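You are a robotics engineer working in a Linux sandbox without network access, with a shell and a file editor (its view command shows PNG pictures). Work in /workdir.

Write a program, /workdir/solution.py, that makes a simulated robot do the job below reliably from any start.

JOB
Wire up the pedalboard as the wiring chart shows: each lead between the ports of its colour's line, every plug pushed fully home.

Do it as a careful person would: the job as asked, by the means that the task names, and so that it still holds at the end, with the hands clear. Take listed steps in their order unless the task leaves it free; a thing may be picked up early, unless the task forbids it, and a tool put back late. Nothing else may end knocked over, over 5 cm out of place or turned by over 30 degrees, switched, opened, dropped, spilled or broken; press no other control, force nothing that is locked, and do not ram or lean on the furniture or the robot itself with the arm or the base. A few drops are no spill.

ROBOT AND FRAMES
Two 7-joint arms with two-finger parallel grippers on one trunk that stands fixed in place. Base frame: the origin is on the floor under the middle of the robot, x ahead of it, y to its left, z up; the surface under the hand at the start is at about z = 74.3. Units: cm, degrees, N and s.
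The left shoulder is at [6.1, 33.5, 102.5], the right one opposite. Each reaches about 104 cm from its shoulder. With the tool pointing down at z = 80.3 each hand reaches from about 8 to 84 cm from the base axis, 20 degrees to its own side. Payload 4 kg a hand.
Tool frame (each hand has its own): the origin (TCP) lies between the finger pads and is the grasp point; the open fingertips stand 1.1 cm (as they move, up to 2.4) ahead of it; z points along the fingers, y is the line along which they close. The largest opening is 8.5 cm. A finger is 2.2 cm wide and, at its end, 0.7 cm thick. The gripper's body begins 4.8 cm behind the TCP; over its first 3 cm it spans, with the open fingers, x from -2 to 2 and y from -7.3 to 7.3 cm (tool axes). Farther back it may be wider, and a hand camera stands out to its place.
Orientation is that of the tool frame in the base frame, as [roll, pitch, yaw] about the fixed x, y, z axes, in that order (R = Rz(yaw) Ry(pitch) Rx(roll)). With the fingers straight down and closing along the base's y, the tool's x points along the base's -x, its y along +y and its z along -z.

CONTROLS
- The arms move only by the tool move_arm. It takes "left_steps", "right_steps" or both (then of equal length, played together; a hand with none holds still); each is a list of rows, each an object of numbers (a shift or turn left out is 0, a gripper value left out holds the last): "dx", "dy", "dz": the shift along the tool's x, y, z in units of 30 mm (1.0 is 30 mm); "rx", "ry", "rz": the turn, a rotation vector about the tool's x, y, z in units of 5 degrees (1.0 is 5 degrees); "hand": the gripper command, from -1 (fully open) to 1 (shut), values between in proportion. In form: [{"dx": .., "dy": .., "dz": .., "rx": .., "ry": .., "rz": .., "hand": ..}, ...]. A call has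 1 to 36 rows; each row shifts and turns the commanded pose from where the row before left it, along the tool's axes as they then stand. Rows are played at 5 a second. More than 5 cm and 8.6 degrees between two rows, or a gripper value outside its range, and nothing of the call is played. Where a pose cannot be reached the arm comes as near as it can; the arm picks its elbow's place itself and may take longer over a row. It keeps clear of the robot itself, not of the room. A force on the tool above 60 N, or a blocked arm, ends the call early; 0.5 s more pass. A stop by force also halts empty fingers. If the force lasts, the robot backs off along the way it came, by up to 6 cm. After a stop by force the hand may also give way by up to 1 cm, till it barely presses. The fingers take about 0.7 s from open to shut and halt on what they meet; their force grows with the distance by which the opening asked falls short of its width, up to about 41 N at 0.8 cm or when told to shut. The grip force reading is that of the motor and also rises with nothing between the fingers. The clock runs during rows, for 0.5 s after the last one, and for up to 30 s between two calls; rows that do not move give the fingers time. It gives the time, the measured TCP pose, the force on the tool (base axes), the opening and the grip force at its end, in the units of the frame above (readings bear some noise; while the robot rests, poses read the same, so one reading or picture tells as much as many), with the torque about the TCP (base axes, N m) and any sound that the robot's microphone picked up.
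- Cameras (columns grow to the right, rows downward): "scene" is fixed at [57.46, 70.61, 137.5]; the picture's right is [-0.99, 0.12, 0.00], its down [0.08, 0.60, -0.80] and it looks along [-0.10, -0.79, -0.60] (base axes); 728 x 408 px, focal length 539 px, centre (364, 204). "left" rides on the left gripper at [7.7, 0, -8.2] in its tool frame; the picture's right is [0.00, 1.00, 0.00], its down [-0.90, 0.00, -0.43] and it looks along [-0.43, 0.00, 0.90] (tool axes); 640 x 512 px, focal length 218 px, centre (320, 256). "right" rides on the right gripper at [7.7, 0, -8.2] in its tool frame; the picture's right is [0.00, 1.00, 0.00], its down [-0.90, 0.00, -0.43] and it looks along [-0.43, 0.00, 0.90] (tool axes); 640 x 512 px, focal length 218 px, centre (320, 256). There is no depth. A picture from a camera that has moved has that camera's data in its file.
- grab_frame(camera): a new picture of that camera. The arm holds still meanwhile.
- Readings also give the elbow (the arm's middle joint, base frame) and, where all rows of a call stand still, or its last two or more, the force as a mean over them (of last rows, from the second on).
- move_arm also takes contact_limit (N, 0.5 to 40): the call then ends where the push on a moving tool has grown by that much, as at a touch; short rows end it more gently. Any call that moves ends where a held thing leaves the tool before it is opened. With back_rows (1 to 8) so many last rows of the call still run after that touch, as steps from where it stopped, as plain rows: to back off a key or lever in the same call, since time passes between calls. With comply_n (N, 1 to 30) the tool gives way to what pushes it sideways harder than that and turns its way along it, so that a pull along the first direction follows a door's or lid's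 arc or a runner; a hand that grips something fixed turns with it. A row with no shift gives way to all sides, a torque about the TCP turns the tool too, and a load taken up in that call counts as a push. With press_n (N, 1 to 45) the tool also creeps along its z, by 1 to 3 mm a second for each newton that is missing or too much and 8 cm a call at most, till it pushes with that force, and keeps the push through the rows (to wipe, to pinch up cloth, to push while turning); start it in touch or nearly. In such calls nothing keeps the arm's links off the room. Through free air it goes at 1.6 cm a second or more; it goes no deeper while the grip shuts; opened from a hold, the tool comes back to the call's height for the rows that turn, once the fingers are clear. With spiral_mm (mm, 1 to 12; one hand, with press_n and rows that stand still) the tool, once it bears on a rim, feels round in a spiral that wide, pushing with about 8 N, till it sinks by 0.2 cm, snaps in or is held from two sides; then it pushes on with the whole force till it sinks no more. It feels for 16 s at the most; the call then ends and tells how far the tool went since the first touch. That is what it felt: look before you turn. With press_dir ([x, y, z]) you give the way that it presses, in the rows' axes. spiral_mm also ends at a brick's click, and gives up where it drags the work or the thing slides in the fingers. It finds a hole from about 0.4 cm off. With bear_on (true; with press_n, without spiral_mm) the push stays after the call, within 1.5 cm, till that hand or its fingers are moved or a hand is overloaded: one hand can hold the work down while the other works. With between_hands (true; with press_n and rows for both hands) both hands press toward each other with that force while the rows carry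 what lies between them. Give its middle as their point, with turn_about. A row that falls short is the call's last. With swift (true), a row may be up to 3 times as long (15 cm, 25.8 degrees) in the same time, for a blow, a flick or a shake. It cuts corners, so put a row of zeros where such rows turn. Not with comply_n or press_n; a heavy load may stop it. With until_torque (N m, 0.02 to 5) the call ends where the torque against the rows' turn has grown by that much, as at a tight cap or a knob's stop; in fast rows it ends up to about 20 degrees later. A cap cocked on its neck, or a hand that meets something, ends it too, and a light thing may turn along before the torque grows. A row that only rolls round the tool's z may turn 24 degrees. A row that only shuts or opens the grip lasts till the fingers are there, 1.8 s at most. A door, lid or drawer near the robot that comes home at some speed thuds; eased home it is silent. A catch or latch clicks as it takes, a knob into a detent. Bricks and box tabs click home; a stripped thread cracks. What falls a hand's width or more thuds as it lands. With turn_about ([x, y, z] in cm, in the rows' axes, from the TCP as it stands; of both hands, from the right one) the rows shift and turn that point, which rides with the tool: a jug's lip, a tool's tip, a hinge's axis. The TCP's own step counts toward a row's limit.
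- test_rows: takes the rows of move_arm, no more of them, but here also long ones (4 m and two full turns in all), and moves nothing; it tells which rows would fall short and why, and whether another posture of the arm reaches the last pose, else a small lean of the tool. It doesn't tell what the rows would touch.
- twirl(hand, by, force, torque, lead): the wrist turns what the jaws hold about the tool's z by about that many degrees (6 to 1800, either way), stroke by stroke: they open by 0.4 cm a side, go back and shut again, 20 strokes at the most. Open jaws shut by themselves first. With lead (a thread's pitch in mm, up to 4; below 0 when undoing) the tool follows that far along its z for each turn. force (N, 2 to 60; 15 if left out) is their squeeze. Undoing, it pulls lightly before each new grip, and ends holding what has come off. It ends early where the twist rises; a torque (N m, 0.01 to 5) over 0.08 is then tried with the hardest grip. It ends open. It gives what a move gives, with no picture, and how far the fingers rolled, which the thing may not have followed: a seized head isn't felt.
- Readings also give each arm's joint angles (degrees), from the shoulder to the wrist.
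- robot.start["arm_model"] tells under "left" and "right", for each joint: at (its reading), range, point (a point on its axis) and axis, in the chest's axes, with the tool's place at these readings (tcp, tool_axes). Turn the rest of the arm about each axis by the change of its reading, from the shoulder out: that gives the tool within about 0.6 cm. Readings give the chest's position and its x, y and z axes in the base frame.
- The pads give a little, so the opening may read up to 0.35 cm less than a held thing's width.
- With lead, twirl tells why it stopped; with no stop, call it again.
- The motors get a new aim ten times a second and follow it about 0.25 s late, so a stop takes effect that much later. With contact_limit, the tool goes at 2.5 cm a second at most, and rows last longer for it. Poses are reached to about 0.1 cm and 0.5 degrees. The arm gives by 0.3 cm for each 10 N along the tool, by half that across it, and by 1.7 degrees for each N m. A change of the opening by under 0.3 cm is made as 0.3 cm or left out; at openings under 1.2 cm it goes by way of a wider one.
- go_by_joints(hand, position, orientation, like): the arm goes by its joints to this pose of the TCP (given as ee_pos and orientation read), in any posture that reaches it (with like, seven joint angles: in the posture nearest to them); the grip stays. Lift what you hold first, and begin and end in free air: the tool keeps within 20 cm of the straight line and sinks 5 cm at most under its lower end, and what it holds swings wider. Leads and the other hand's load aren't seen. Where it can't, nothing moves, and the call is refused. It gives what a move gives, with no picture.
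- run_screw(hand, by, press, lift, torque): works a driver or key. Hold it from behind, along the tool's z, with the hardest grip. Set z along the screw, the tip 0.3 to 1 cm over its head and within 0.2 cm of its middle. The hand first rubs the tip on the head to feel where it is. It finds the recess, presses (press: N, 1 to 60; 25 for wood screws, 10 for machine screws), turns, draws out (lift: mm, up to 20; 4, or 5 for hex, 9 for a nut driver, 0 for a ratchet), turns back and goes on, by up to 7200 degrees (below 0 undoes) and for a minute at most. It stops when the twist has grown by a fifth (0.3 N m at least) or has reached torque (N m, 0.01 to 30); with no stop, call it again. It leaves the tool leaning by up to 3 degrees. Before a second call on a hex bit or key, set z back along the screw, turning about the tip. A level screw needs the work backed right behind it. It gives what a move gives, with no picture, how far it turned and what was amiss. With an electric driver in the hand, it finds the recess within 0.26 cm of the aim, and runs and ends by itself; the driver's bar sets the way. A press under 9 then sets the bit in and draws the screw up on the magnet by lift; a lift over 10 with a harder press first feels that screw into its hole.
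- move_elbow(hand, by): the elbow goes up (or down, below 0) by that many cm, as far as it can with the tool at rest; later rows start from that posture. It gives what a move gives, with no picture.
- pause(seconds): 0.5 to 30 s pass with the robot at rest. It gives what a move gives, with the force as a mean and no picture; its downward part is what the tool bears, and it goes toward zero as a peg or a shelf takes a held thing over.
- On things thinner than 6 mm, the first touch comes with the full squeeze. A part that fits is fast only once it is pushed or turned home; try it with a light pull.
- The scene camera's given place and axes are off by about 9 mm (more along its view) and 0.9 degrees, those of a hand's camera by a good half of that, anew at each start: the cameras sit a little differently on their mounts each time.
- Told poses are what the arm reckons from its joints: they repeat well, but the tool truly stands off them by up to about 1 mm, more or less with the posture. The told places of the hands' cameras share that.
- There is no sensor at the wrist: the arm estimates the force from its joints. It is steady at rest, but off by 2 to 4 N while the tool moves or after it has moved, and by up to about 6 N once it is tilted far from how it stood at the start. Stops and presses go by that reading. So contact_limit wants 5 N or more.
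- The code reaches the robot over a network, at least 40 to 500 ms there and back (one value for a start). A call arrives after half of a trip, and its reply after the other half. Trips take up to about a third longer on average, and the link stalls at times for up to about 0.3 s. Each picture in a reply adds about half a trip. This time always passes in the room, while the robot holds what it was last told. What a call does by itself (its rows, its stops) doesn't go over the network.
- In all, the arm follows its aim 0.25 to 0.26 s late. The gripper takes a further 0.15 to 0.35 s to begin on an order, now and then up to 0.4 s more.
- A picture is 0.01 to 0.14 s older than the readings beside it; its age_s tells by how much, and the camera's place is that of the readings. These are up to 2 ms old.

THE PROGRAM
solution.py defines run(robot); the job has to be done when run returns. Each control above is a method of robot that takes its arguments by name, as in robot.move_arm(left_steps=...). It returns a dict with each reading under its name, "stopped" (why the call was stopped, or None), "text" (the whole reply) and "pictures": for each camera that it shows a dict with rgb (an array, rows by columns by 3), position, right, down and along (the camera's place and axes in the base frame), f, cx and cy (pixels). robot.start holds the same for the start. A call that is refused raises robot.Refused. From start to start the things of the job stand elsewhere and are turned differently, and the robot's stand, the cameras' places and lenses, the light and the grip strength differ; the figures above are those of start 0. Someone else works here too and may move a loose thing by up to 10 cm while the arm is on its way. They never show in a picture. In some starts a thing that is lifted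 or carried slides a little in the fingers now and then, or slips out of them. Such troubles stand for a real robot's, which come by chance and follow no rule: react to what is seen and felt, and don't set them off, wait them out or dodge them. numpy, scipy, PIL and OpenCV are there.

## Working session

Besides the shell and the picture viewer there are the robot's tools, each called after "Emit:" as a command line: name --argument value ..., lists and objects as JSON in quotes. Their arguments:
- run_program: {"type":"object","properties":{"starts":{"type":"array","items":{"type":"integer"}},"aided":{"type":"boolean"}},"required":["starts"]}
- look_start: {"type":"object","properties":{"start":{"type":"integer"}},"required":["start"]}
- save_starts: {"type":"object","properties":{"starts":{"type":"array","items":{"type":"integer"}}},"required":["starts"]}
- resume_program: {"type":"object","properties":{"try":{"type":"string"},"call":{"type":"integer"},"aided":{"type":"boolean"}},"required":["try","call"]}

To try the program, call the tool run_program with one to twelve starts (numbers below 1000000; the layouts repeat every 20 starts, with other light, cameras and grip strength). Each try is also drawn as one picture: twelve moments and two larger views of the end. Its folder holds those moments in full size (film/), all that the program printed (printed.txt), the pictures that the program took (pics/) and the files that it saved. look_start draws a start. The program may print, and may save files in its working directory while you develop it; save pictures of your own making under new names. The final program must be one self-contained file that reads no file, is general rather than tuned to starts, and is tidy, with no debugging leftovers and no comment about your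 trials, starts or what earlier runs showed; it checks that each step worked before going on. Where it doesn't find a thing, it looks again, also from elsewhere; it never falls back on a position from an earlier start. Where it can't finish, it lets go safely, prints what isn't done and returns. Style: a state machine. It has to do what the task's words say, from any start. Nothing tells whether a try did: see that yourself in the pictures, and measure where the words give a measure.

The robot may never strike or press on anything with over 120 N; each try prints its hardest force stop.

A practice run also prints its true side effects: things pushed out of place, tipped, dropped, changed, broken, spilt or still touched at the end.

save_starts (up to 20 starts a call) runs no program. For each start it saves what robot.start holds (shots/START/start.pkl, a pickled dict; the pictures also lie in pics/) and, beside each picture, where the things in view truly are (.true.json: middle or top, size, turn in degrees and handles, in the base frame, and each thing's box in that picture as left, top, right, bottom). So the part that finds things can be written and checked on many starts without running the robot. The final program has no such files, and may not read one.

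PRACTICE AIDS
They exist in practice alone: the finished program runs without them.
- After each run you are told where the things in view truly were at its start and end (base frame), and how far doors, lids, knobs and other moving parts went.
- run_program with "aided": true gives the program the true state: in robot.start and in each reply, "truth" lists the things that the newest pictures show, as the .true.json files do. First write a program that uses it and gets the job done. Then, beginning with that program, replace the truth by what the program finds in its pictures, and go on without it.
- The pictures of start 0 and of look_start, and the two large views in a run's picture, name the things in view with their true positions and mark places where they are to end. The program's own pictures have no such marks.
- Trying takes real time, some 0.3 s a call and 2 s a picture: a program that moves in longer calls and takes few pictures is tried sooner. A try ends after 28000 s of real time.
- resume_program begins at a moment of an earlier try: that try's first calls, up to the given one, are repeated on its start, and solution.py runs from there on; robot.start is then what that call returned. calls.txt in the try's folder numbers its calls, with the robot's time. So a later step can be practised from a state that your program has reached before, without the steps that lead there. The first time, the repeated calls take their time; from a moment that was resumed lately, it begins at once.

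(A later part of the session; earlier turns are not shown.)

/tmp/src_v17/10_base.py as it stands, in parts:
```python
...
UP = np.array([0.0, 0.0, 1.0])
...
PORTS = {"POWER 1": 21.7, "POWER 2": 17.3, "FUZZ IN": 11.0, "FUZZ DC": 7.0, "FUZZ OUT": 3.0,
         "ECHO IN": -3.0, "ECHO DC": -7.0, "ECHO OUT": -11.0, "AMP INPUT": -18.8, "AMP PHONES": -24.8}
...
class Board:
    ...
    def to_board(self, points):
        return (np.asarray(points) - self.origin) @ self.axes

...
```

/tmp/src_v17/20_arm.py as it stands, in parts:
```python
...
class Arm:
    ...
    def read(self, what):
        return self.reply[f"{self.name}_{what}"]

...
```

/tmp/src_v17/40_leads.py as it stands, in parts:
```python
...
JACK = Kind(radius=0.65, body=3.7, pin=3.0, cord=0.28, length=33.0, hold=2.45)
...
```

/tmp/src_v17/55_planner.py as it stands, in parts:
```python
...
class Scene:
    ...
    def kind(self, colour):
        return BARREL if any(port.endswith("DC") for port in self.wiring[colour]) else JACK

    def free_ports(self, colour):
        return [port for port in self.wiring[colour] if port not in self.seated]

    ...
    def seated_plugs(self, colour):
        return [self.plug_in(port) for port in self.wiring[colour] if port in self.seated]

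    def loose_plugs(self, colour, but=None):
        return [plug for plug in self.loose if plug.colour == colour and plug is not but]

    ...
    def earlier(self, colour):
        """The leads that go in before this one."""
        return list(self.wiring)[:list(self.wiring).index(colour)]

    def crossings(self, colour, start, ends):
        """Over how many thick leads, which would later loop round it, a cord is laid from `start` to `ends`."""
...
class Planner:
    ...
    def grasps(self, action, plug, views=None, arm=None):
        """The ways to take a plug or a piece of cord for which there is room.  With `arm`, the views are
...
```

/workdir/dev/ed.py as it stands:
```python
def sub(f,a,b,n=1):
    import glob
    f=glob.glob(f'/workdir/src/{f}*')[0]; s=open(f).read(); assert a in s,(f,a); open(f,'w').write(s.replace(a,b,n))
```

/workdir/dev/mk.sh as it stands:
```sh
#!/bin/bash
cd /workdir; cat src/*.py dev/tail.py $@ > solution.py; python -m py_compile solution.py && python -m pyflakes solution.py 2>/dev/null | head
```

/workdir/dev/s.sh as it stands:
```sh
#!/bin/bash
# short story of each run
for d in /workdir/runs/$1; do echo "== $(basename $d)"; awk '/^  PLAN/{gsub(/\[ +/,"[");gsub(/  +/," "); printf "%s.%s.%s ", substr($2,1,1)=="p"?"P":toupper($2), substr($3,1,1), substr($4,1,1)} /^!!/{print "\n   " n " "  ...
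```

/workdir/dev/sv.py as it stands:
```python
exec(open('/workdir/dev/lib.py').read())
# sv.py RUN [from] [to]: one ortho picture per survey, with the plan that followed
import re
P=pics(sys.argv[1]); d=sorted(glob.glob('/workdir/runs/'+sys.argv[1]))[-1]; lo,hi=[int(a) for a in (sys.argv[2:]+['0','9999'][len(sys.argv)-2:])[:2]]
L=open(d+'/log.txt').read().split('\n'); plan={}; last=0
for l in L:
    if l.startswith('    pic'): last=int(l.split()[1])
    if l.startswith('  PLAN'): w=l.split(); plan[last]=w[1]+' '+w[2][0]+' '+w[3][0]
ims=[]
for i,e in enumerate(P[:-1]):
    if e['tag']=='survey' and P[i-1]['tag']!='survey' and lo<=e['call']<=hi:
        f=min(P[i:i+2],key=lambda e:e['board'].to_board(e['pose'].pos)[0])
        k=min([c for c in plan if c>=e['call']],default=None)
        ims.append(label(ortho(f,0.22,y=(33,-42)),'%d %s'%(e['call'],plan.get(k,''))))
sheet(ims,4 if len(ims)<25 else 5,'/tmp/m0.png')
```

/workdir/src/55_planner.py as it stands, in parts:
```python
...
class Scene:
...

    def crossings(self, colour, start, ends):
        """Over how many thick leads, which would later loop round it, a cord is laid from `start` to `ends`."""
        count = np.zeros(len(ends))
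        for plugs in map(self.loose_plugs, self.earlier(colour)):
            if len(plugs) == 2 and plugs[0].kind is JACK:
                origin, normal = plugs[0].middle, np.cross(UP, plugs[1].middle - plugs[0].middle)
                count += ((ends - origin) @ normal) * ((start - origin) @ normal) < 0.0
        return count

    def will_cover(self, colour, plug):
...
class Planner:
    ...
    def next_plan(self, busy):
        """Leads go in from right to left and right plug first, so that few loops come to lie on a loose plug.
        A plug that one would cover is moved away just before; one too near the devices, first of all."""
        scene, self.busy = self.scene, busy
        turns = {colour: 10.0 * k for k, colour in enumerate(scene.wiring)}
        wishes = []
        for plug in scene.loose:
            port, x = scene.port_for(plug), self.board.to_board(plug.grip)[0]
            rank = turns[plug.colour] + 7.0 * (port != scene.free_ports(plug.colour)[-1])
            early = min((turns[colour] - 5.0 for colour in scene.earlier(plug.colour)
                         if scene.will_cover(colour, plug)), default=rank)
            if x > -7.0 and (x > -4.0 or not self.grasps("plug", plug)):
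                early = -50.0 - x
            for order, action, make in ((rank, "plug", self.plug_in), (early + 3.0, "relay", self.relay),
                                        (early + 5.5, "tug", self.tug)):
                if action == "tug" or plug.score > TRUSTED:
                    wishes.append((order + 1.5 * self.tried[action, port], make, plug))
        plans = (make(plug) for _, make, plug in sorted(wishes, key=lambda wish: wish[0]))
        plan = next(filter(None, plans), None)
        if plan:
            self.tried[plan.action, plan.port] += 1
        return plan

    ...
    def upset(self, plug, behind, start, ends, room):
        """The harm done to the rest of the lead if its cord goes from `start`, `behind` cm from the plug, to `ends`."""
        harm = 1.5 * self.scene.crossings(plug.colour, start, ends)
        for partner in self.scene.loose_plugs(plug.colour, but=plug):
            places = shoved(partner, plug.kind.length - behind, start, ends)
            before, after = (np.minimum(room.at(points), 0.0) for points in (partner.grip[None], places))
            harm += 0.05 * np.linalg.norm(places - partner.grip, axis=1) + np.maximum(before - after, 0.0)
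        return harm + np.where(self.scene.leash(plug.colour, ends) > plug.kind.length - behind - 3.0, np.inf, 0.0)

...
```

```bash
cd /workdir; cp -r src /tmp/src_v18; python - <<'EOF'
exec(open('/workdir/dev/ed.py').read())
sub('55', '''    def crossings(self, colour, start, ends):
        """Over how many thick leads, which would later loop round it, a cord is laid from `start` to `ends`."""
        count = np.zeros(len(ends))
        for plugs in map(self.loose_plugs, self.earlier(colour)):
            if len(plugs) == 2 and plugs[0].kind is JACK:
                origin, normal = plugs[0].middle, np.cross(UP, plugs[1].middle - plugs[0].middle)
                count += ((ends - origin) @ normal) * ((start - origin) @ normal) < 0.0
        return count
''', '''    def far_apart(self, *colours):
        """Whether two leads would pull each other taut if their loops were hooked together."""
        first, second = (sum(PORTS[port] for port in self.wiring[colour]) for colour in colours)
        return abs(first - second) > 0.7 * sum(self.kind(colour).length for colour in colours)

    def hooking(self, colour, start, ends):
        """The harm of laying a cord from `start` to `ends` over thick leads, whose loops would then hook it."""
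        harm = np.zeros(len(ends))
        for other in filter(self.free_ports, self.earlier(colour)):
            plugs = self.loose_plugs(other) + self.seated_plugs(other)
            if len(plugs) == 2 and self.kind(other) is JACK:
                origin, normal = plugs[0].middle, np.cross(UP, plugs[1].middle - plugs[0].middle)
                crossed = ((ends - origin) @ normal) * ((start - origin) @ normal) < 0.0
                harm += crossed * (8.0 if self.far_apart(colour, other) else 1.5)
        return harm

    def should_wait(self, plug):
        """Whether a lead that this one must not hook can go in first, well away from the plug."""
        y = self.board.to_board(plug.grip)[1]
        return any(self.far_apart(plug.colour, other) and min(abs(y - PORTS[port]) for port in self.wiring[other]) > 20.0
                   for other in filter(self.free_ports, self.earlier(plug.colour)))
''')
sub('55', '''harm = 1.5 * self.scene.crossings(plug.colour, start, ends)''', '''harm = self.scene.hooking(plug.colour, start, ends)''')
sub('55', '''            if x > -7.0 and (x > -4.0 or not self.grasps("plug", plug)):''', '''            if x > -7.0 and (x > -4.0 or not self.grasps("plug", plug)) and not scene.should_wait(plug):''')
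sub('55', '''        return any(self.far_apart(plug.colour, other) and min(abs(y - PORTS[port]) for port in self.wiring[other]) > 20.0
                   for other in filter(self.free_ports, self.earlier(plug.colour)))
''', '''        return any(min(abs(y - PORTS[port]) for port in self.wiring[other]) > 20.0
                   for other in self.earlier(plug.colour)
                   if self.free_ports(other) and self.far_apart(plug.colour, other))
''')
EOF
awk 'length>120{print FILENAME": "FNR}' src/*.py; dev/mk.sh; python -c "import solution"
```

```text
(no output)
```

Emit:
run_program --starts '[37457,9317,8007,9307]' --aided true

```text
start 37457: the program ran to its end; ended at 569 s after 265 calls; force stops 0; side effects: none; picture: runs/035_start37457/film.png
truly, at the start (base frame, cm): yellow patch lead middle [42.6, -9.0, 74.3]; yellow plug middle [43.8, 11.4, 74.6], turned 5.0 degrees; yellow plug middle [41.8, -29.4, 74.6], turned 18.0 degrees; green patch lead middle [56.8, -8.1, 74.5]; green plug middle [57.0, 12.3, 74.6], turned 179.0 degrees; green plug middle [55.7, -28.4, 74.6], turned 14.0 degrees; red power lead middle [57.5, -10.6, 74.3]; red plug middle [65.4, 10.2, 74.6], turned 9.0 degrees; red plug middle [51.2, -32.0, 74.6], turned -18.0 degrees; white power lead middle [61.0, 0.0, 74.3]; white plug middle [62.0, 22.1, 74.6], turned 9.0 degrees; white plug middle [61.0, -22.2, 74.6], turned 9.0 degrees
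truly, at the end (base frame, cm): yellow patch lead middle [57.7, -0.2, 76.7]; yellow plug middle [69.1, 2.0, 78.5], turned 111.0 degrees; yellow plug middle [69.1, -4.0, 78.5], turned 55.0 degrees; green patch lead middle [57.6, -15.3, 76.8]; green plug middle [69.1, -12.0, 78.5], turned 91.0 degrees; green plug middle [69.1, -19.8, 78.5], turned 109.0 degrees; red power lead middle [57.2, 13.6, 76.1]; red plug middle [68.6, 20.7, 78.5], turned -106.0 degrees; red plug middle [68.6, 6.0, 78.4], turned 82.0 degrees; white power lead middle [58.4, 4.6, 76.1]; white plug middle [68.6, 16.3, 78.5], turned -178.0 degrees; white plug middle [68.6, -8.0, 78.5], turned 40.0 degrees; blue duster middle [63.4, -63.1, 76.4], its own corners [[67.3, -61.2, 74.4], [60.9, -53.4, 74.4], [69.6, -62.8, 76.7], [59.6, -74.9, 74.4]], 22% lying open; cleaner bottle middle [48.5, -83.4, 79.4], turned -90.0 degrees; polish bottle middle [57.0, -83.4, 79.4], turned -90.0 degrees
seated 8 moves 10 setbacks 0 t 569.4

start 9317: the program ran to its end; ended at 642 s after 266 calls; force stops 0; side effects: none; picture: runs/035_start9317/film.png
truly, at the start (base frame, cm): yellow patch lead middle [42.6, -9.0, 74.3]; yellow plug middle [43.8, 11.4, 74.6], turned 5.0 degrees; yellow plug middle [41.8, -29.4, 74.6], turned 18.0 degrees; green patch lead middle [56.8, -8.1, 74.5]; green plug middle [57.0, 12.3, 74.6], turned 179.0 degrees; green plug middle [55.7, -28.4, 74.6], turned 14.0 degrees; red power lead middle [57.5, -10.6, 74.3]; red plug middle [65.4, 10.2, 74.6], turned 9.0 degrees; red plug middle [51.2, -32.0, 74.6], turned -18.0 degrees; white power lead middle [61.0, 0.0, 74.3]; white plug middle [62.0, 22.1, 74.6], turned 9.0 degrees; white plug middle [61.0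, -22.2, 74.6], turned 9.0 degrees
truly, at the end (base frame, cm): yellow patch lead middle [57.7, -0.2, 76.7]; yellow plug middle [69.1, 2.0, 78.5], turned 157.0 degrees; yellow plug middle [69.1, -4.0, 78.5], turned 80.0 degrees; green patch lead middle [57.5, -15.3, 77.0]; green plug middle [69.1, -12.0, 78.5], turned 94.0 degrees; green plug middle [69.1, -19.8, 78.5], turned 146.0 degrees; red power lead middle [57.2, 13.6, 76.1]; red plug middle [68.6, 20.7, 78.5], turned 168.0 degrees; red plug middle [68.5, 6.0, 78.4], turned 78.0 degrees; white power lead middle [58.5, 4.5, 76.1]; white plug middle [68.6, 16.3, 78.5], turned -172.0 degrees; white plug middle [68.6, -8.0, 78.5], turned -66.0 degrees; blue duster middle [63.4, -63.1, 76.4], its own corners [[67.3, -61.2, 74.4], [60.9, -53.4, 74.4], [69.6, -62.8, 76.7], [59.6, -74.9, 74.4]], 22% lying open; polish bottle middle [57.0, -83.4, 79.4], turned -90.0 degrees
seated 8 moves 10 setbacks 0 t 641.6

start 8007: the program ran to its end; ended at 625 s after 321 calls; force stops 0; side effects: none; picture: runs/035_start8007/film.png
truly, at the start (base frame, cm): yellow patch lead middle [41.3, -6.6, 74.3]; yellow plug middle [39.4, 13.7, 74.6], turned 13.0 degrees; yellow plug middle [43.5, -26.9, 74.6], turned 26.0 degrees; green patch lead middle [51.8, -12.7, 74.3]; green plug middle [48.5, 7.4, 74.6], turned 20.0 degrees; green plug middle [53.0, -33.1, 74.6], turned 7.0 degrees; red power lead middle [60.1, -14.4, 74.3]; red plug middle [58.3, 7.9, 74.6], turned -175.0 degrees; red plug middle [62.3, -36.6, 74.6], turned 7.0 degrees; white power lead middle [54.6, -4.0, 74.3]; white plug middle [49.9, 17.7, 74.6], turned 32.0 degrees; white plug middle [54.2, -25.6, 74.6], turned 7.0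 degrees
truly, at the end (base frame, cm): yellow patch lead middle [52.7, -5.2, 76.8]; yellow plug middle [64.1, -3.0, 78.5], turned -101.0 degrees; yellow plug middle [64.1, -9.0, 78.5], turned -14.0 degrees; green patch lead middle [52.6, -20.4, 76.7]; green plug middle [64.1, -17.0, 78.5], turned 154.0 degrees; green plug middle [64.1, -24.8, 78.5], turned -48.0 degrees; red power lead middle [52.2, 7.8, 76.1]; red plug middle [63.6, 15.7, 78.5], turned 90.0 degrees; red plug middle [63.6, 1.0, 78.5], turned -2.0 degrees; white power lead middle [53.4, -0.5, 76.1]; white plug middle [63.6, 11.3, 78.5], turned 149.0 degrees; white plug middle [63.6, -13.0, 78.5], turned -86.0 degrees; blue duster middle [58.4, -68.1, 76.4], its own corners [[62.3, -66.2, 74.4], [55.9, -58.4, 74.4], [64.6, -67.8, 76.7], [54.6, -79.9, 74.4]], 22% lying open; polish bottle middle [52.0, -88.4, 79.4], turned -90.0 degrees
seated 8 moves 13 setbacks 0 t 625.4

start 9307: the program ran to its end; ended at 652 s after 331 calls; force stops 0; side effects: none; picture: runs/035_start9307/film.png
truly, at the start (base frame, cm): yellow patch lead middle [41.3, -6.6, 74.3]; yellow plug middle [39.4, 13.7, 74.6], turned 13.0 degrees; yellow plug middle [43.5, -26.9, 74.6], turned 26.0 degrees; green patch lead middle [51.8, -12.7, 74.3]; green plug middle [48.5, 7.4, 74.6], turned 20.0 degrees; green plug middle [53.0, -33.1, 74.6], turned 7.0 degrees; red power lead middle [60.1, -14.4, 74.3]; red plug middle [58.3, 7.9, 74.6], turned -175.0 degrees; red plug middle [62.3, -36.6, 74.6], turned 7.0 degrees; white power lead middle [54.6, -4.0, 74.3]; white plug middle [49.9, 17.7, 74.6], turned 32.0 degrees; white plug middle [54.2, -25.6, 74.6], turned 7.0 degrees
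truly, at the end (base frame, cm): yellow patch lead middle [52.7, -5.2, 76.8]; yellow plug middle [64.1, -3.0, 78.5], turned -91.0 degrees; yellow plug middle [64.1, -9.0, 78.5], turned -69.0 degrees; green patch lead middle [52.6, -20.4, 76.7]; green plug middle [64.1, -17.0, 78.5], turned 96.0 degrees; green plug middle [64.1, -24.8, 78.5], turned 39.0 degrees; red power lead middle [52.2, 8.0, 76.1]; red plug middle [63.6, 15.7, 78.5], turned 92.0 degrees; red plug middle [63.6, 1.0, 78.5], turned -15.0 degrees; white power lead middle [53.4, -0.5, 76.1]; white plug middle [63.6, 11.3, 78.5], turned -101.0 degrees; white plug middle [63.6, -13.0, 78.5], turned 57.0 degrees; blue duster middle [58.4, -68.1, 76.4], its own corners [[62.3, -66.2, 74.4], [55.9, -58.4, 74.4], [64.6, -67.8, 76.7], [54.6, -79.9, 74.4]], 22% lying open; cleaner bottle middle [43.5, -88.4, 79.4], turned -90.0 degrees; polish bottle middle [52.0, -88.4, 79.4], turned -90.0 degrees
seated 8 moves 14 setbacks 1 t 651.9
```

```bash
cd /workdir; dev/s.sh '035*' | grep -v "^$" | grep -v SEATS | cut -c1-200; python dev/sv.py '033*9215' 0 260; grep -hE "PLAN|aimed|!!" runs/033_start9215/log.txt | cut -c1-160 | head -24
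```

```text
== 035_start37457
P.r.g P.r.g RELAY.l.r P.r.y P.l.y RELAY.r.w P.r.w P.l.w P.r.r P.l.r 
   265 !! Done: every plug is home in its port.
== 035_start8007
TUG.r.r RELAY.r.r RELAY.r.g P.r.g P.r.g P.r.y spiral(154) P.l.y RELAY.l.r TUG.r.w P.r.w P.l.w P.r.r P.l.r 
   321 !! Done: every plug is home in its port.
== 035_start9307
TUG.r.r RELAY.r.r P.r.g 
   77 !! Setback in aim: the green lead cannot be taken as it lies
RELAY.r.g P.r.g P.r.g P.r.y P.l.y RELAY.l.r TUG.r.w P.r.w P.l.w P.r.r P.l.r 
   331 !! Done: every plug is home in its port.
== 035_start9317
P.r.g P.r.g RELAY.l.r P.r.y P.l.y RELAY.r.w P.r.w P.l.w P.r.r P.l.r 
   266 !! Done: every plug is home in its port.
  PLAN relay right w[ -4.8  -29.73  -3.95] h-75 p0 s0.96 heading -75 roll 12 gap 1.7 -> ECHO DC (array([ -9.5 , -28.5 ,  -2.11]), -75)
  aimed relay right w[ -4.78 -29.69  -3.95] h-75 p0 s1.00 heading -75 roll 8 gap 1.7 -> ECHO DC (array([ -9.5 , -28.5 ,  -2.11]), -75)
  PLAN plug right g[-12.94 -17.24  -3.85] h-88 p0 s0.91 heading -88 roll 0 gap 2.4 -> AMP INPUT None
  aimed plug right g[-12.9  -17.3   -3.85] h-88 p0 s0.99 heading -88 roll 0 gap 2.4 -> AMP INPUT None
  PLAN plug left g[-13.93  11.77  -3.85] h80 p0 s0.93 heading 80 roll 0 gap 2.4 -> ECHO OUT None
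!! Setback in aim: the green lead cannot be taken as it lies
  PLAN relay left g[-13.88  11.76  -3.85] h79 p0 s0.92 heading 79 roll 0 gap 2.4 -> ECHO OUT (array([-11.  ,   9.  ,  -2.11]), 79)
  aimed relay left g[-13.95  11.81  -3.85] h80 p0 s1.00 heading 80 roll 0 gap 1.9 -> ECHO OUT (array([-11.  ,   9.  ,  -2.11]), 79)
!! Setback in pick: the fingers met something 0.70 cm too high
  PLAN relay right g[-13.92  11.73  -3.85] h81 p0 s0.93 heading -99 roll 0 gap 2.4 -> ECHO OUT (array([-11.  ,   9.  ,  -2.11]), -99)
  aimed relay right g[-13.88  11.76  -3.85] h80 p0 s0.98 heading -100 roll 0 gap 1.9 -> ECHO OUT (array([-11.  ,   9.  ,  -2.11]), -99)
!! Setback in pick: the fingers met something 0.73 cm too high
  PLAN tug right g[-15.37   2.07  -4.22] h90 p0 s0.00 heading -270 roll 0 gap 1.2 -> ECHO OUT (array([-9.37,  2.06, -2.11]), -270)
!! Setback in aim: the green lead cannot be taken as it lies
  PLAN tug right g[-15.2    0.05  -4.22] h90 p0 s0.00 heading -270 roll 0 gap 1.7 -> ECHO OUT (array([-8.2 , -2.95, -2.11]), -270)
  aimed tug right g[-15.2    0.05  -4.22] h90 p0 s0.92 heading -270 roll 0 gap 1.7 -> ECHO OUT (array([-8.2 , -2.95, -2.11]), -270)
  PLAN plug left g[-7.08  8.76 -3.85] h60 p0 s0.89 heading 60 roll 0 gap 2.4 -> ECHO OUT None
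  aimed plug left g[-7.08  8.83 -3.85] h60 p0 s1.00 heading 60 roll 0 gap 2.4 -> ECHO OUT None
  PLAN plug right y[-28.4  -27.45  -3.85] h-100 p0 s0.98 heading -100 roll 0 gap 2.4 -> ECHO IN None
  aimed plug right y[-28.37 -27.48  -3.85] h-100 p0 s1.00 heading -100 roll 0 gap 2.4 -> ECHO IN None
  PLAN relay right y[-19.77  14.52  -3.85] h52 p0 s0.95 heading 52 roll 0 gap 1.9 -> FUZZ OUT (array([-26.  ,  13.5 ,  -2.11]), 52)
  aimed relay right y[-19.79  14.52  -3.85] h51 p0 s0.99 heading 51 roll 0 gap 1.9 -> FUZZ OUT (array([-26.  ,  13.5 ,  -2.11]), 52)
  PLAN plug left y[-26.68  14.84  -3.85] h87 p0 s0.97 heading 87 roll 0 gap 2.4 -> FUZZ OUT None
  aimed plug left y[-26.72  14.81  -3.85] h87 p0 s1.00 heading 87 roll 0 gap 2.4 -> FUZZ OUT None
```

View /tmp/m0.png

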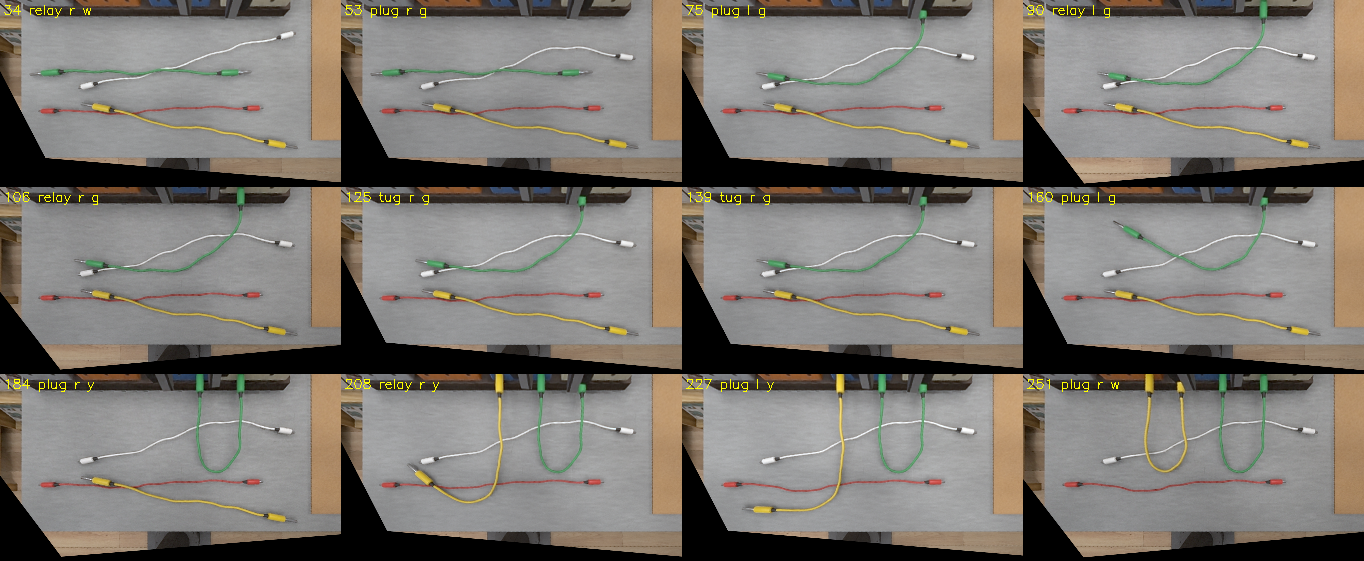

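```bash
cd /workdir; cat src/*.py > solution.py; cp solution.py /tmp/final_v3.py; cp -r src /tmp/src_v19; awk 'length>120{print FILENAME": "FNR}' solution.py; python -c "import solution"; grep -nE "open\(|pickle|truth|crossings" solution.py
```

```text
(no output)
```

Emit:
run_program --starts '[40100,41201,42302,43403,44504,45605,46706,47807,48908,49009]' --aided false

```text
start 40100: the program ran to its end; ended at 591 s after 284 calls; force stops 0; side effects: none; picture: runs/036_start40100/film.png
truly, at the start (base frame, cm): yellow patch lead middle [29.4, -5.0, 74.3]; yellow plug middle [26.8, 15.2, 74.6], turned 15.0 degrees; yellow plug middle [32.4, -25.2, 74.6], turned 28.0 degrees; green patch lead middle [40.8, 0.1, 74.3]; green plug middle [40.4, 20.5, 74.6], turned 12.0 degrees; green plug middle [41.5, -20.2, 74.6], turned 8.0 degrees; red power lead middle [44.0, -10.3, 74.3]; red plug middle [43.3, 12.1, 74.6], turned 74.0 degrees; red plug middle [45.1, -32.6, 74.6], turned 13.0 degrees; white power lead middle [50.7, -9.3, 74.3]; white plug middle [50.3, 13.1, 74.6], turned 15.0 degrees; white plug middle [51.5, -31.6, 74.6], turned 9.0 degrees; blue duster middle [48.4, -63.1, 76.4], its own corners [[52.3, -61.2, 74.4], [45.9, -53.4, 74.4], [54.6, -62.8, 76.7], [44.6, -74.9, 74.4]], 22% lying open
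truly, at the end (base frame, cm): yellow patch lead middle [42.7, -0.2, 76.7]; yellow plug middle [54.1, 2.0, 78.5], turned 99.0 degrees; yellow plug middle [54.1, -4.0, 78.5], turned 74.0 degrees; green patch lead middle [42.6, -15.2, 76.7]; green plug middle [54.1, -12.0, 78.5], turned -86.0 degrees; green plug middle [54.1, -19.8, 78.5], turned -42.0 degrees; red power lead middle [42.2, 13.3, 76.1]; red plug middle [53.6, 20.7, 78.5], turned 90.0 degrees; red plug middle [53.6, 6.0, 78.5], turned 70.0 degrees; white power lead middle [43.4, 4.6, 76.1]; white plug middle [53.6, 16.3, 78.5], turned 104.0 degrees; white plug middle [53.6, -8.0, 78.5], turned 78.0 degrees; blue duster middle [48.4, -63.1, 76.4], its own corners [[52.3, -61.2, 74.4], [45.9, -53.4, 74.4], [54.6, -62.8, 76.7], [44.6, -74.9, 74.4]], 22% lying open; polish bottle middle [42.0, -83.4, 79.4], turned -90.0 degrees; cleaner bottle middle [33.5, -83.4, 79.4], turned -90.0 degrees; fret oil bottle middle [50.5, -83.4, 79.4], turned -90.0 degrees
Done: every plug is home in its port.

start 41201: the program ran to its end; ended at 564 s after 254 calls; force stops 0; side effects: none; picture: runs/036_start41201/film.png
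truly, at the start (base frame, cm): yellow patch lead middle [34.8, -0.8, 74.3]; yellow plug middle [33.0, 19.5, 74.6], turned 13.0 degrees; yellow plug middle [36.9, -21.1, 74.6], turned 26.0 degrees; green patch lead middle [46.2, -1.5, 74.3]; green plug middle [46.8, 18.9, 74.6], turned 10.0 degrees; green plug middle [45.8, -21.9, 74.6], turned 6.0 degrees; red power lead middle [42.5, -8.3, 74.3]; red plug middle [41.7, 14.1, 74.6], turned 75.0 degrees; red plug middle [43.5, -30.6, 74.6], turned 13.0 degrees; white power lead middle [52.2, -6.3, 74.3]; white plug middle [55.1, 15.9, 74.6], turned 6.0 degrees; white plug middle [49.5, -28.5, 74.6], turned 0.0 degrees; wiring chart middle [87.9, 1.2, 91.1], turned -101.0 degrees
truly, at the end (base frame, cm): yellow patch lead middle [47.7, -0.2, 76.7]; yellow plug middle [59.1, 2.0, 78.5], turned -113.0 degrees; yellow plug middle [59.1, -4.0, 78.5], turned 72.0 degrees; green patch lead middle [47.6, -15.3, 76.6]; green plug middle [59.1, -12.0, 78.5], turned 93.0 degrees; green plug middle [59.1, -19.8, 78.5], turned 73.0 degrees; red power lead middle [47.2, 13.2, 76.2]; red plug middle [58.6, 20.7, 78.5], turned 90.0 degrees; red plug middle [58.6, 6.0, 78.5], turned 71.0 degrees; white power lead middle [48.4, 4.7, 76.1]; white plug middle [58.6, 16.3, 78.5], turned 161.0 degrees; white plug middle [58.6, -8.0, 78.5], turned -73.0 degrees; blue duster middle [53.4, -63.1, 76.4], its own corners [[57.3, -61.2, 74.4], [50.9, -53.4, 74.4], [59.6, -62.8, 76.7], [49.6, -74.9, 74.4]], 22% lying open; cleaner bottle middle [38.5, -83.4, 79.4], turned -90.0 degrees; fret oil bottle middle [55.5, -83.4, 79.4], turned -90.0 degrees
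Done: every plug is home in its port.

start 42302: the program ran to its end; ended at 758 s after 305 calls; force stops 0; side effects: none; picture: runs/036_start42302/film.png
truly, at the start (base frame, cm): yellow patch lead middle [42.4, 11.9, 74.3]; yellow plug middle [44.3, 32.2, 74.6], turned 3.0 degrees; yellow plug middle [40.9, -8.5, 74.6], turned 16.0 degrees; green patch lead middle [57.5, 13.7, 74.3]; green plug middle [58.6, 34.1, 74.6], turned 8.0 degrees; green plug middle [56.5, -6.7, 74.6], turned 4.0 degrees; red power lead middle [54.1, 7.4, 74.3]; red plug middle [53.5, 29.8, 74.6], turned 74.0 degrees; red plug middle [55.0, -14.9, 74.6], turned 13.0 degrees; white power lead middle [66.3, 14.6, 74.3]; white plug middle [66.9, 37.0, 74.6], turned 12.0 degrees; white plug middle [65.9, -7.8, 74.6], turned 6.0 degrees
truly, at the end (base frame, cm): yellow patch lead middle [57.7, 14.8, 76.7]; yellow plug middle [69.1, 17.0, 78.5], turned 121.0 degrees; yellow plug middle [69.1, 11.0, 78.5], turned -79.0 degrees; green patch lead middle [57.6, -0.3, 76.7]; green plug middle [69.1, 3.0, 78.5], turned 89.0 degrees; green plug middle [69.1, -4.8, 78.5], turned 88.0 degrees; red power lead middle [57.2, 28.4, 76.1]; red plug middle [68.6, 35.7, 78.5], turned 90.0 degrees; red plug middle [68.6, 21.0, 78.5], turned -50.0 degrees; white power lead middle [58.5, 20.0, 76.1]; white plug middle [68.6, 31.3, 78.5], turned 132.0 degrees; white plug middle [68.6, 7.0, 78.5], turned 73.0 degrees; cleaner bottle middle [48.5, -68.4, 79.4], turned -90.0 degrees; polish bottle middle [57.0, -68.4, 79.4], turned -90.0 degrees; blue duster middle [63.4, -48.1, 76.4], its own corners [[67.3, -46.2, 74.4], [60.9, -38.4, 74.4], [69.6, -47.8, 76.7], [59.6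, -59.9, 74.4]], 22% lying open; fret oil bottle middle [65.5, -68.4, 79.4], turned -90.0 degrees
Done: every plug is home in its port.

start 43403: the program ran to its end; ended at 575 s after 289 calls; force stops 0; side effects: none; picture: runs/036_start43403/film.png
truly, at the start (base frame, cm): yellow patch lead middle [36.9, 2.8, 74.3]; yellow plug middle [38.1, 23.2, 74.6], turned 4.0 degrees; yellow plug middle [35.9, -17.5, 74.6], turned 17.0 degrees; green patch lead middle [52.1, -3.2, 74.5]; green plug middle [47.9, 16.8, 74.6], turned -170.0 degrees; green plug middle [56.6, -23.1, 74.6], turned 18.0 degrees; red power lead middle [41.5, 6.8, 74.3]; red plug middle [42.5, 29.2, 74.6], turned 70.0 degrees; red plug middle [40.7, -15.5, 74.6], turned 9.0 degrees; white power lead middle [53.8, -0.7, 74.3]; white plug middle [55.3, 21.6, 74.6], turned 10.0 degrees; white plug middle [52.7, -23.1, 74.6], turned 2.0 degrees; wiring chart middle [81.4, 2.0, 91.1], turned -91.0 degrees
truly, at the end (base frame, cm): yellow patch lead middle [47.7, 4.8, 76.7]; yellow plug middle [59.1, 7.0, 78.5], turned -118.0 degrees; yellow plug middle [59.1, 1.0, 78.5], turned 23.0 degrees; green patch lead middle [47.6, -10.3, 76.6]; green plug middle [59.1, -7.0, 78.5], turned 92.0 degrees; green plug middle [59.1, -14.8, 78.5], turned 81.0 degrees; red power lead middle [47.3, 18.6, 76.1]; red plug middle [58.6, 25.7, 78.5], turned -99.0 degrees; red plug middle [58.6, 11.0, 78.5], turned 89.0 degrees; white power lead middle [48.4, 9.7, 76.1]; white plug middle [58.6, 21.3, 78.5], turned -150.0 degrees; white plug middle [58.6, -3.0, 78.5], turned 59.0 degrees; blue duster middle [53.3, -58.1, 76.4], its own corners [[57.3, -56.2, 74.4], [50.9, -48.4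, 74.4], [59.6, -57.8, 76.7], [49.5, -69.9, 74.4]], 22% lying open; cleaner bottle middle [38.5, -78.4, 79.4], turned -90.0 degrees; polish bottle middle [47.0, -78.4, 79.4], turned -90.0 degrees; fret oil bottle middle [55.5, -78.4, 79.4], turned -90.0 degrees
Done: every plug is home in its port.

start 44504: the program ran to its end; ended at 483 s after 245 calls; force stops 0; side effects: none; picture: runs/036_start44504/film.png
truly, at the start (base frame, cm): yellow patch lead middle [30.1, -6.3, 74.3]; yellow plug middle [28.8, 14.1, 74.6], turned 12.0 degrees; yellow plug middle [31.8, -26.6, 74.6], turned 25.0 degrees; green patch lead middle [42.1, -4.9, 74.3]; green plug middle [42.1, 15.5, 74.6], turned 11.0 degrees; green plug middle [42.2, -25.3, 74.6], turned 7.0 degrees; red power lead middle [38.2, -4.1, 74.3]; red plug middle [38.6, 18.3, 74.6], turned 72.0 degrees; red plug middle [38.2, -26.5, 74.6], turned 10.0 degrees; white power lead middle [45.2, 1.5, 74.3]; white plug middle [42.2, 23.7, 74.6], turned 21.0 degrees; white plug middle [48.5, -20.6, 74.6], turned 15.0 degrees; wiring chart middle [82.4, -10.5, 91.1], turned -78.0 degrees; blue duster middle [48.3, -63.1, 76.4], its own corners [[52.3, -61.2, 74.4], [45.9, -53.4, 74.4], [54.6, -62.8, 76.7], [44.5, -74.9, 74.4]], 22% lying open
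truly, at the end (base frame, cm): yellow patch lead middle [42.7, -0.2, 76.7]; yellow plug middle [54.1, 2.0, 78.5], turned 118.0 degrees; yellow plug middle [54.1, -4.0, 78.5], turned 63.0 degrees; green patch lead middle [42.6, -15.2, 76.6]; green plug middle [54.1, -12.0, 78.5], turned 124.0 degrees; green plug middle [54.1, -19.8, 78.5], turned -83.0 degrees; red power lead middle [42.2, 13.2, 76.1]; red plug middle [53.6, 20.7, 78.5], turned 90.0 degrees; red plug middle [53.6, 6.0, 78.4], turned -46.0 degrees; white power lead middle [43.4, 4.8, 76.1]; white plug middle [53.6, 16.3, 78.5], turned 95.0 degrees; white plug middle [53.6, -8.0, 78.5], turned 87.0 degrees; blue duster middle [48.3, -63.1, 76.4], its own corners [[52.3, -61.2, 74.4], [45.9, -53.4, 74.4], [54.6, -62.8, 76.7], [44.5, -74.9, 74.4]], 22% lying open; polish bottle middle [42.0, -83.4, 79.4], turned -90.0 degrees; cleaner bottle middle [33.5, -83.4, 79.4], turned -90.0 degrees; fret oil bottle middle [50.5, -83.4, 79.4], turned -90.0 degrees
Done: every plug is home in its port.

start 45605: the program ran to its end; ended at 645 s after 276 calls; force stops 0; side effects: none; picture: runs/036_start45605/film.png
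truly, at the start (base frame, cm): yellow patch lead middle [42.7, 7.1, 74.3]; yellow plug middle [43.3, 27.5, 74.6], turned 6.0 degrees; yellow plug middle [42.5, -13.3, 74.6], turned 19.0 degrees; green patch lead middle [51.8, 11.1, 74.3]; green plug middle [52.3, 31.5, 74.6], turned 10.0 degrees; green plug middle [51.5, -9.2, 74.6], turned 6.0 degrees; red power lead middle [49.2, 1.8, 74.3]; red plug middle [47.5, 24.1, 74.6], turned 77.0 degrees; red plug middle [51.2, -20.5, 74.6], turned 16.0 degrees; white power lead middle [57.9, 4.9, 74.3]; white plug middle [59.8, 27.2, 74.6], turned 9.0 degrees; white plug middle [56.3, -17.4, 74.6], turned 3.0 degrees
truly, at the end (base frame, cm): yellow patch lead middle [52.7, 9.7, 76.7]; yellow plug middle [64.1, 12.0, 78.5], turned 91.0 degrees; yellow plug middle [64.1, 6.0, 78.5], turned 87.0 degrees; green patch lead middle [52.6, -5.3, 76.6]; green plug middle [64.1, -2.0, 78.5], turned 126.0 degrees; green plug middle [64.1, -9.8, 78.5], turned -85.0 degrees; red power lead middle [52.2, 23.3, 76.2]; red plug middle [63.6, 30.7, 78.5], turned 90.0 degrees; red plug middle [63.6, 16.0, 78.5], turned 90.0 degrees; white power lead middle [53.4, 14.5, 76.1]; white plug middle [63.6, 26.3, 78.5], turned 90.0 degrees; white plug middle [63.6, 2.0, 78.5], turned 54.0 degrees; cleaner bottle middle [43.5, -73.4, 79.4], turned -90.0 degrees; blue duster middle [58.3, -53.1, 76.4], its own corners [[62.3, -51.2, 74.4], [55.9, -43.4, 74.4], [64.6, -52.8, 76.7], [54.5, -64.9, 74.4]], 22% lying open; polish bottle middle [52.0, -73.4, 79.4], turned -90.0 degrees; fret oil bottle middle [60.5, -73.4, 79.4], turned -90.0 degrees
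Done: every plug is home in its port.

start 46706: the program ran to its end; ended at 889 s after 460 calls; force stops 0; side effects: none; picture: runs/036_start46706/film.png
truly, at the start (base frame, cm): yellow patch lead middle [37.4, 11.1, 74.3]; yellow plug middle [35.8, 31.5, 74.6], turned 12.0 degrees; yellow plug middle [39.3, -9.2, 74.6], turned 25.0 degrees; green patch lead middle [61.4, 2.8, 74.3]; green plug middle [60.8, 23.2, 74.6], turned 13.0 degrees; green plug middle [62.1, -17.6, 74.6], turned 9.0 degrees; red power lead middle [42.8, 6.7, 74.3]; red plug middle [41.9, 29.1, 74.6], turned 75.0 degrees; red plug middle [44.1, -15.6, 74.6], turned 14.0 degrees; white power lead middle [58.5, 11.0, 74.3]; white plug middle [59.4, 33.3, 74.6], turned 11.0 degrees; white plug middle [58.0, -11.4, 74.6], turned 6.0 degrees
truly, at the end (base frame, cm): yellow patch lead middle [52.7, 9.8, 76.7]; yellow plug middle [64.1, 12.0, 78.5], turned -138.0 degrees; yellow plug middle [64.1, 6.0, 78.5], turned 77.0 degrees; green patch lead middle [53.1, -7.3, 76.9]; green plug middle [64.1, -2.0, 78.5], turned 89.0 degrees; green plug middle [64.1, -9.8, 78.5], turned 91.0 degrees; red power lead middle [52.3, 23.5, 76.1]; red plug middle [63.6, 30.7, 78.5], turned -144.0 degrees; red plug middle [63.6, 16.0, 78.5], turned -5.0 degrees; white power lead middle [53.4, 14.7, 76.1]; white plug middle [63.6, 26.3, 78.5], turned 92.0 degrees; white plug middle [63.6, 2.0, 78.5], turned 88.0 degrees; cleaner bottle middle [43.5, -73.4, 79.4], turned -90.0 degrees; blue duster middle [58.4, -53.1, 76.4], its own corners [[62.3, -51.2, 74.4], [55.9, -43.4, 74.4], [64.6, -52.8, 76.7], [54.6, -64.9, 74.4]], 22% lying open; polish bottle middle [52.0, -73.4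, 79.4], turned -90.0 degrees
Setback in pick: the fingers met something 0.41 cm too high
Setback in pick: the fingers met something 0.69 cm too high
Setback in pick: the fingers met something 0.67 cm too high
Setback in pick: the fingers met something 0.79 cm too high
Setback in aim: the green lead cannot be taken as it lies
Setback in pick: the fingers met something 0.74 cm too high
Setback in pick: the fingers met something 0.30 cm too high
Done: every plug is home in its port.

start 47807: the program ran to its end; ended at 651 s after 331 calls; force stops 0; side effects: none; picture: runs/036_start47807/film.png
truly, at the start (base frame, cm): yellow patch lead middle [41.3, -6.6, 74.3]; yellow plug middle [39.4, 13.7, 74.6], turned 13.0 degrees; yellow plug middle [43.5, -26.9, 74.6], turned 26.0 degrees; green patch lead middle [51.8, -12.7, 74.3]; green plug middle [48.5, 7.4, 74.6], turned 20.0 degrees; green plug middle [53.0, -33.1, 74.6], turned 7.0 degrees; red power lead middle [60.1, -14.4, 74.3]; red plug middle [58.3, 7.9, 74.6], turned -175.0 degrees; red plug middle [62.3, -36.6, 74.6], turned 7.0 degrees; white power lead middle [54.6, -4.0, 74.3]; white plug middle [49.9, 17.7, 74.6], turned 32.0 degrees; white plug middle [54.2, -25.6, 74.6], turned 7.0 degrees
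truly, at the end (base frame, cm): yellow patch lead middle [52.7, -5.2, 76.7]; yellow plug middle [64.1, -3.0, 78.5], turned -163.0 degrees; yellow plug middle [64.1, -9.0, 78.5], turned -72.0 degrees; green patch lead middle [52.6, -20.4, 76.6]; green plug middle [64.1, -17.0, 78.5], turned 99.0 degrees; green plug middle [64.1, -24.8, 78.5], turned 77.0 degrees; red power lead middle [52.2, 8.0, 76.2]; red plug middle [63.6, 15.7, 78.5], turned 90.0 degrees; red plug middle [63.6, 1.0, 78.5], turned 91.0 degrees; white power lead middle [53.4, -0.5, 76.1]; white plug middle [63.6, 11.3, 78.5], turned 84.0 degrees; white plug middle [63.6, -13.0, 78.5], turned -39.0 degrees; blue duster middle [58.4, -68.1, 76.4], its own corners [[62.3, -66.2, 74.4], [55.9, -58.4, 74.4], [64.6, -67.8, 76.7], [54.6, -79.9, 74.4]], 22% lying open; cleaner bottle middle [43.5, -88.4, 79.4], turned -90.0 degrees; polish bottle middle [52.0, -88.4, 79.4], turned -90.0 degrees
Setback in aim: the green lead cannot be taken as it lies
Done: every plug is home in its port.

start 48908: the program ran to its end; ended at 597 s after 267 calls; force stops 0; side effects: none; picture: runs/036_start48908/film.png
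truly, at the start (base frame, cm): yellow patch lead middle [35.7, -9.8, 74.3]; yellow plug middle [37.1, 10.6, 74.6], turned 4.0 degrees; yellow plug middle [34.6, -30.1, 74.6], turned 17.0 degrees; green patch lead middle [47.5, -5.7, 74.3]; green plug middle [47.4, 14.7, 74.6], turned 12.0 degrees; green plug middle [47.9, -26.1, 74.6], turned 8.0 degrees; red power lead middle [43.2, -7.5, 74.3]; red plug middle [42.6, 14.8, 74.6], turned 74.0 degrees; red plug middle [44.1, -29.9, 74.6], turned 13.0 degrees; white power lead middle [54.0, -7.2, 74.3]; white plug middle [54.3, 15.2, 74.6], turned 13.0 degrees; white plug middle [54.1, -29.5, 74.6], turned 7.0 degrees
truly, at the end (base frame, cm): yellow patch lead middle [47.7, -5.2, 76.7]; yellow plug middle [59.1, -3.0, 78.5], turned 120.0 degrees; yellow plug middle [59.1, -9.0, 78.5], turned -1.0 degrees; green patch lead middle [47.6, -20.3, 76.6]; green plug middle [59.1, -17.0, 78.5], turned 90.0 degrees; green plug middle [59.1, -24.8, 78.5], turned 37.0 degrees; red power lead middle [47.2, 8.2, 76.1]; red plug middle [58.6, 15.7, 78.5], turned 90.0 degrees; red plug middle [58.6, 1.0, 78.4], turned -4.0 degrees; white power lead middle [48.4, -0.4, 76.1]; white plug middle [58.6, 11.3, 78.5], turned 99.0 degrees; white plug middle [58.6, -13.0, 78.5], turned 78.0 degrees; blue duster middle [53.4, -68.1, 76.4], its own corners [[57.3, -66.2, 74.4], [50.9, -58.4, 74.4], [59.6, -67.8, 76.7], [49.6, -79.9, 74.4]], 22% lying open; cleaner bottle middle [38.5, -88.4, 79.4], turned -90.0 degrees; polish bottle middle [47.0, -88.4, 79.4], turned -90.0 degrees; fret oil bottle middle [55.5, -88.4, 79.4], turned -90.0 degrees
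Done: every plug is home in its port.

start 49009: the program ran to its end; ended at 566 s after 257 calls; force stops 0; side effects: none; picture: runs/036_start49009/film.png
truly, at the start (base frame, cm): yellow patch lead middle [30.4, 5.0, 74.4]; yellow plug middle [33.0, 25.2, 74.7], turned 86.0 degrees; yellow plug middle [28.2, -15.3, 74.6], turned 3.0 degrees; green patch lead middle [41.6, 9.0, 74.3]; green plug middle [40.5, 29.4, 74.6], turned 14.0 degrees; green plug middle [42.8, -11.3, 74.6], turned 10.0 degrees; red power lead middle [33.3, 13.3, 74.3]; red plug middle [31.0, 35.6, 74.6], turned 39.0 degrees; red plug middle [35.9, -8.9, 74.6], turned 18.0 degrees; white power lead middle [44.8, 6.1, 74.3]; white plug middle [43.6, 28.4, 74.6], turned 17.0 degrees; white plug middle [46.3, -16.3, 74.6], turned 11.0 degrees; wiring chart middle [81.6, 15.5, 91.1], turned -86.0 degrees
truly, at the end (base frame, cm): yellow patch lead middle [42.7, 14.7, 76.7]; yellow plug middle [54.1, 17.0, 78.5], turned 92.0 degrees; yellow plug middle [54.1, 11.0, 78.5], turned 56.0 degrees; green patch lead middle [42.6, -0.3, 76.6]; green plug middle [54.1, 3.0, 78.5], turned 92.0 degrees; green plug middle [54.1, -4.8, 78.5], turned 82.0 degrees; red power lead middle [42.3, 28.4, 76.1]; red plug middle [53.6, 35.7, 78.5], turned 163.0 degrees; red plug middle [53.6, 21.0, 78.5], turned -72.0 degrees; white power lead middle [43.4, 19.3, 76.2]; white plug middle [53.6, 31.3, 78.5], turned 90.0 degrees; white plug middle [53.6, 7.0, 78.5], turned -69.0 degrees; polish bottle middle [42.0, -68.4, 79.4], turned -90.0 degrees; cleaner bottle middle [33.5, -68.4, 79.4], turned -90.0 degrees; blue duster middle [48.3, -48.1, 76.4], its own corners [[52.3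, -46.2, 74.4], [45.9, -38.4, 74.4], [54.6, -47.8, 76.7], [44.5, -59.9, 74.4]], 22% lying open; fret oil bottle middle [50.5, -68.4, 79.4], turned -90.0 degrees
Setback in aim: the yellow lead cannot be taken as it lies
Done: every plug is home in its port.
```

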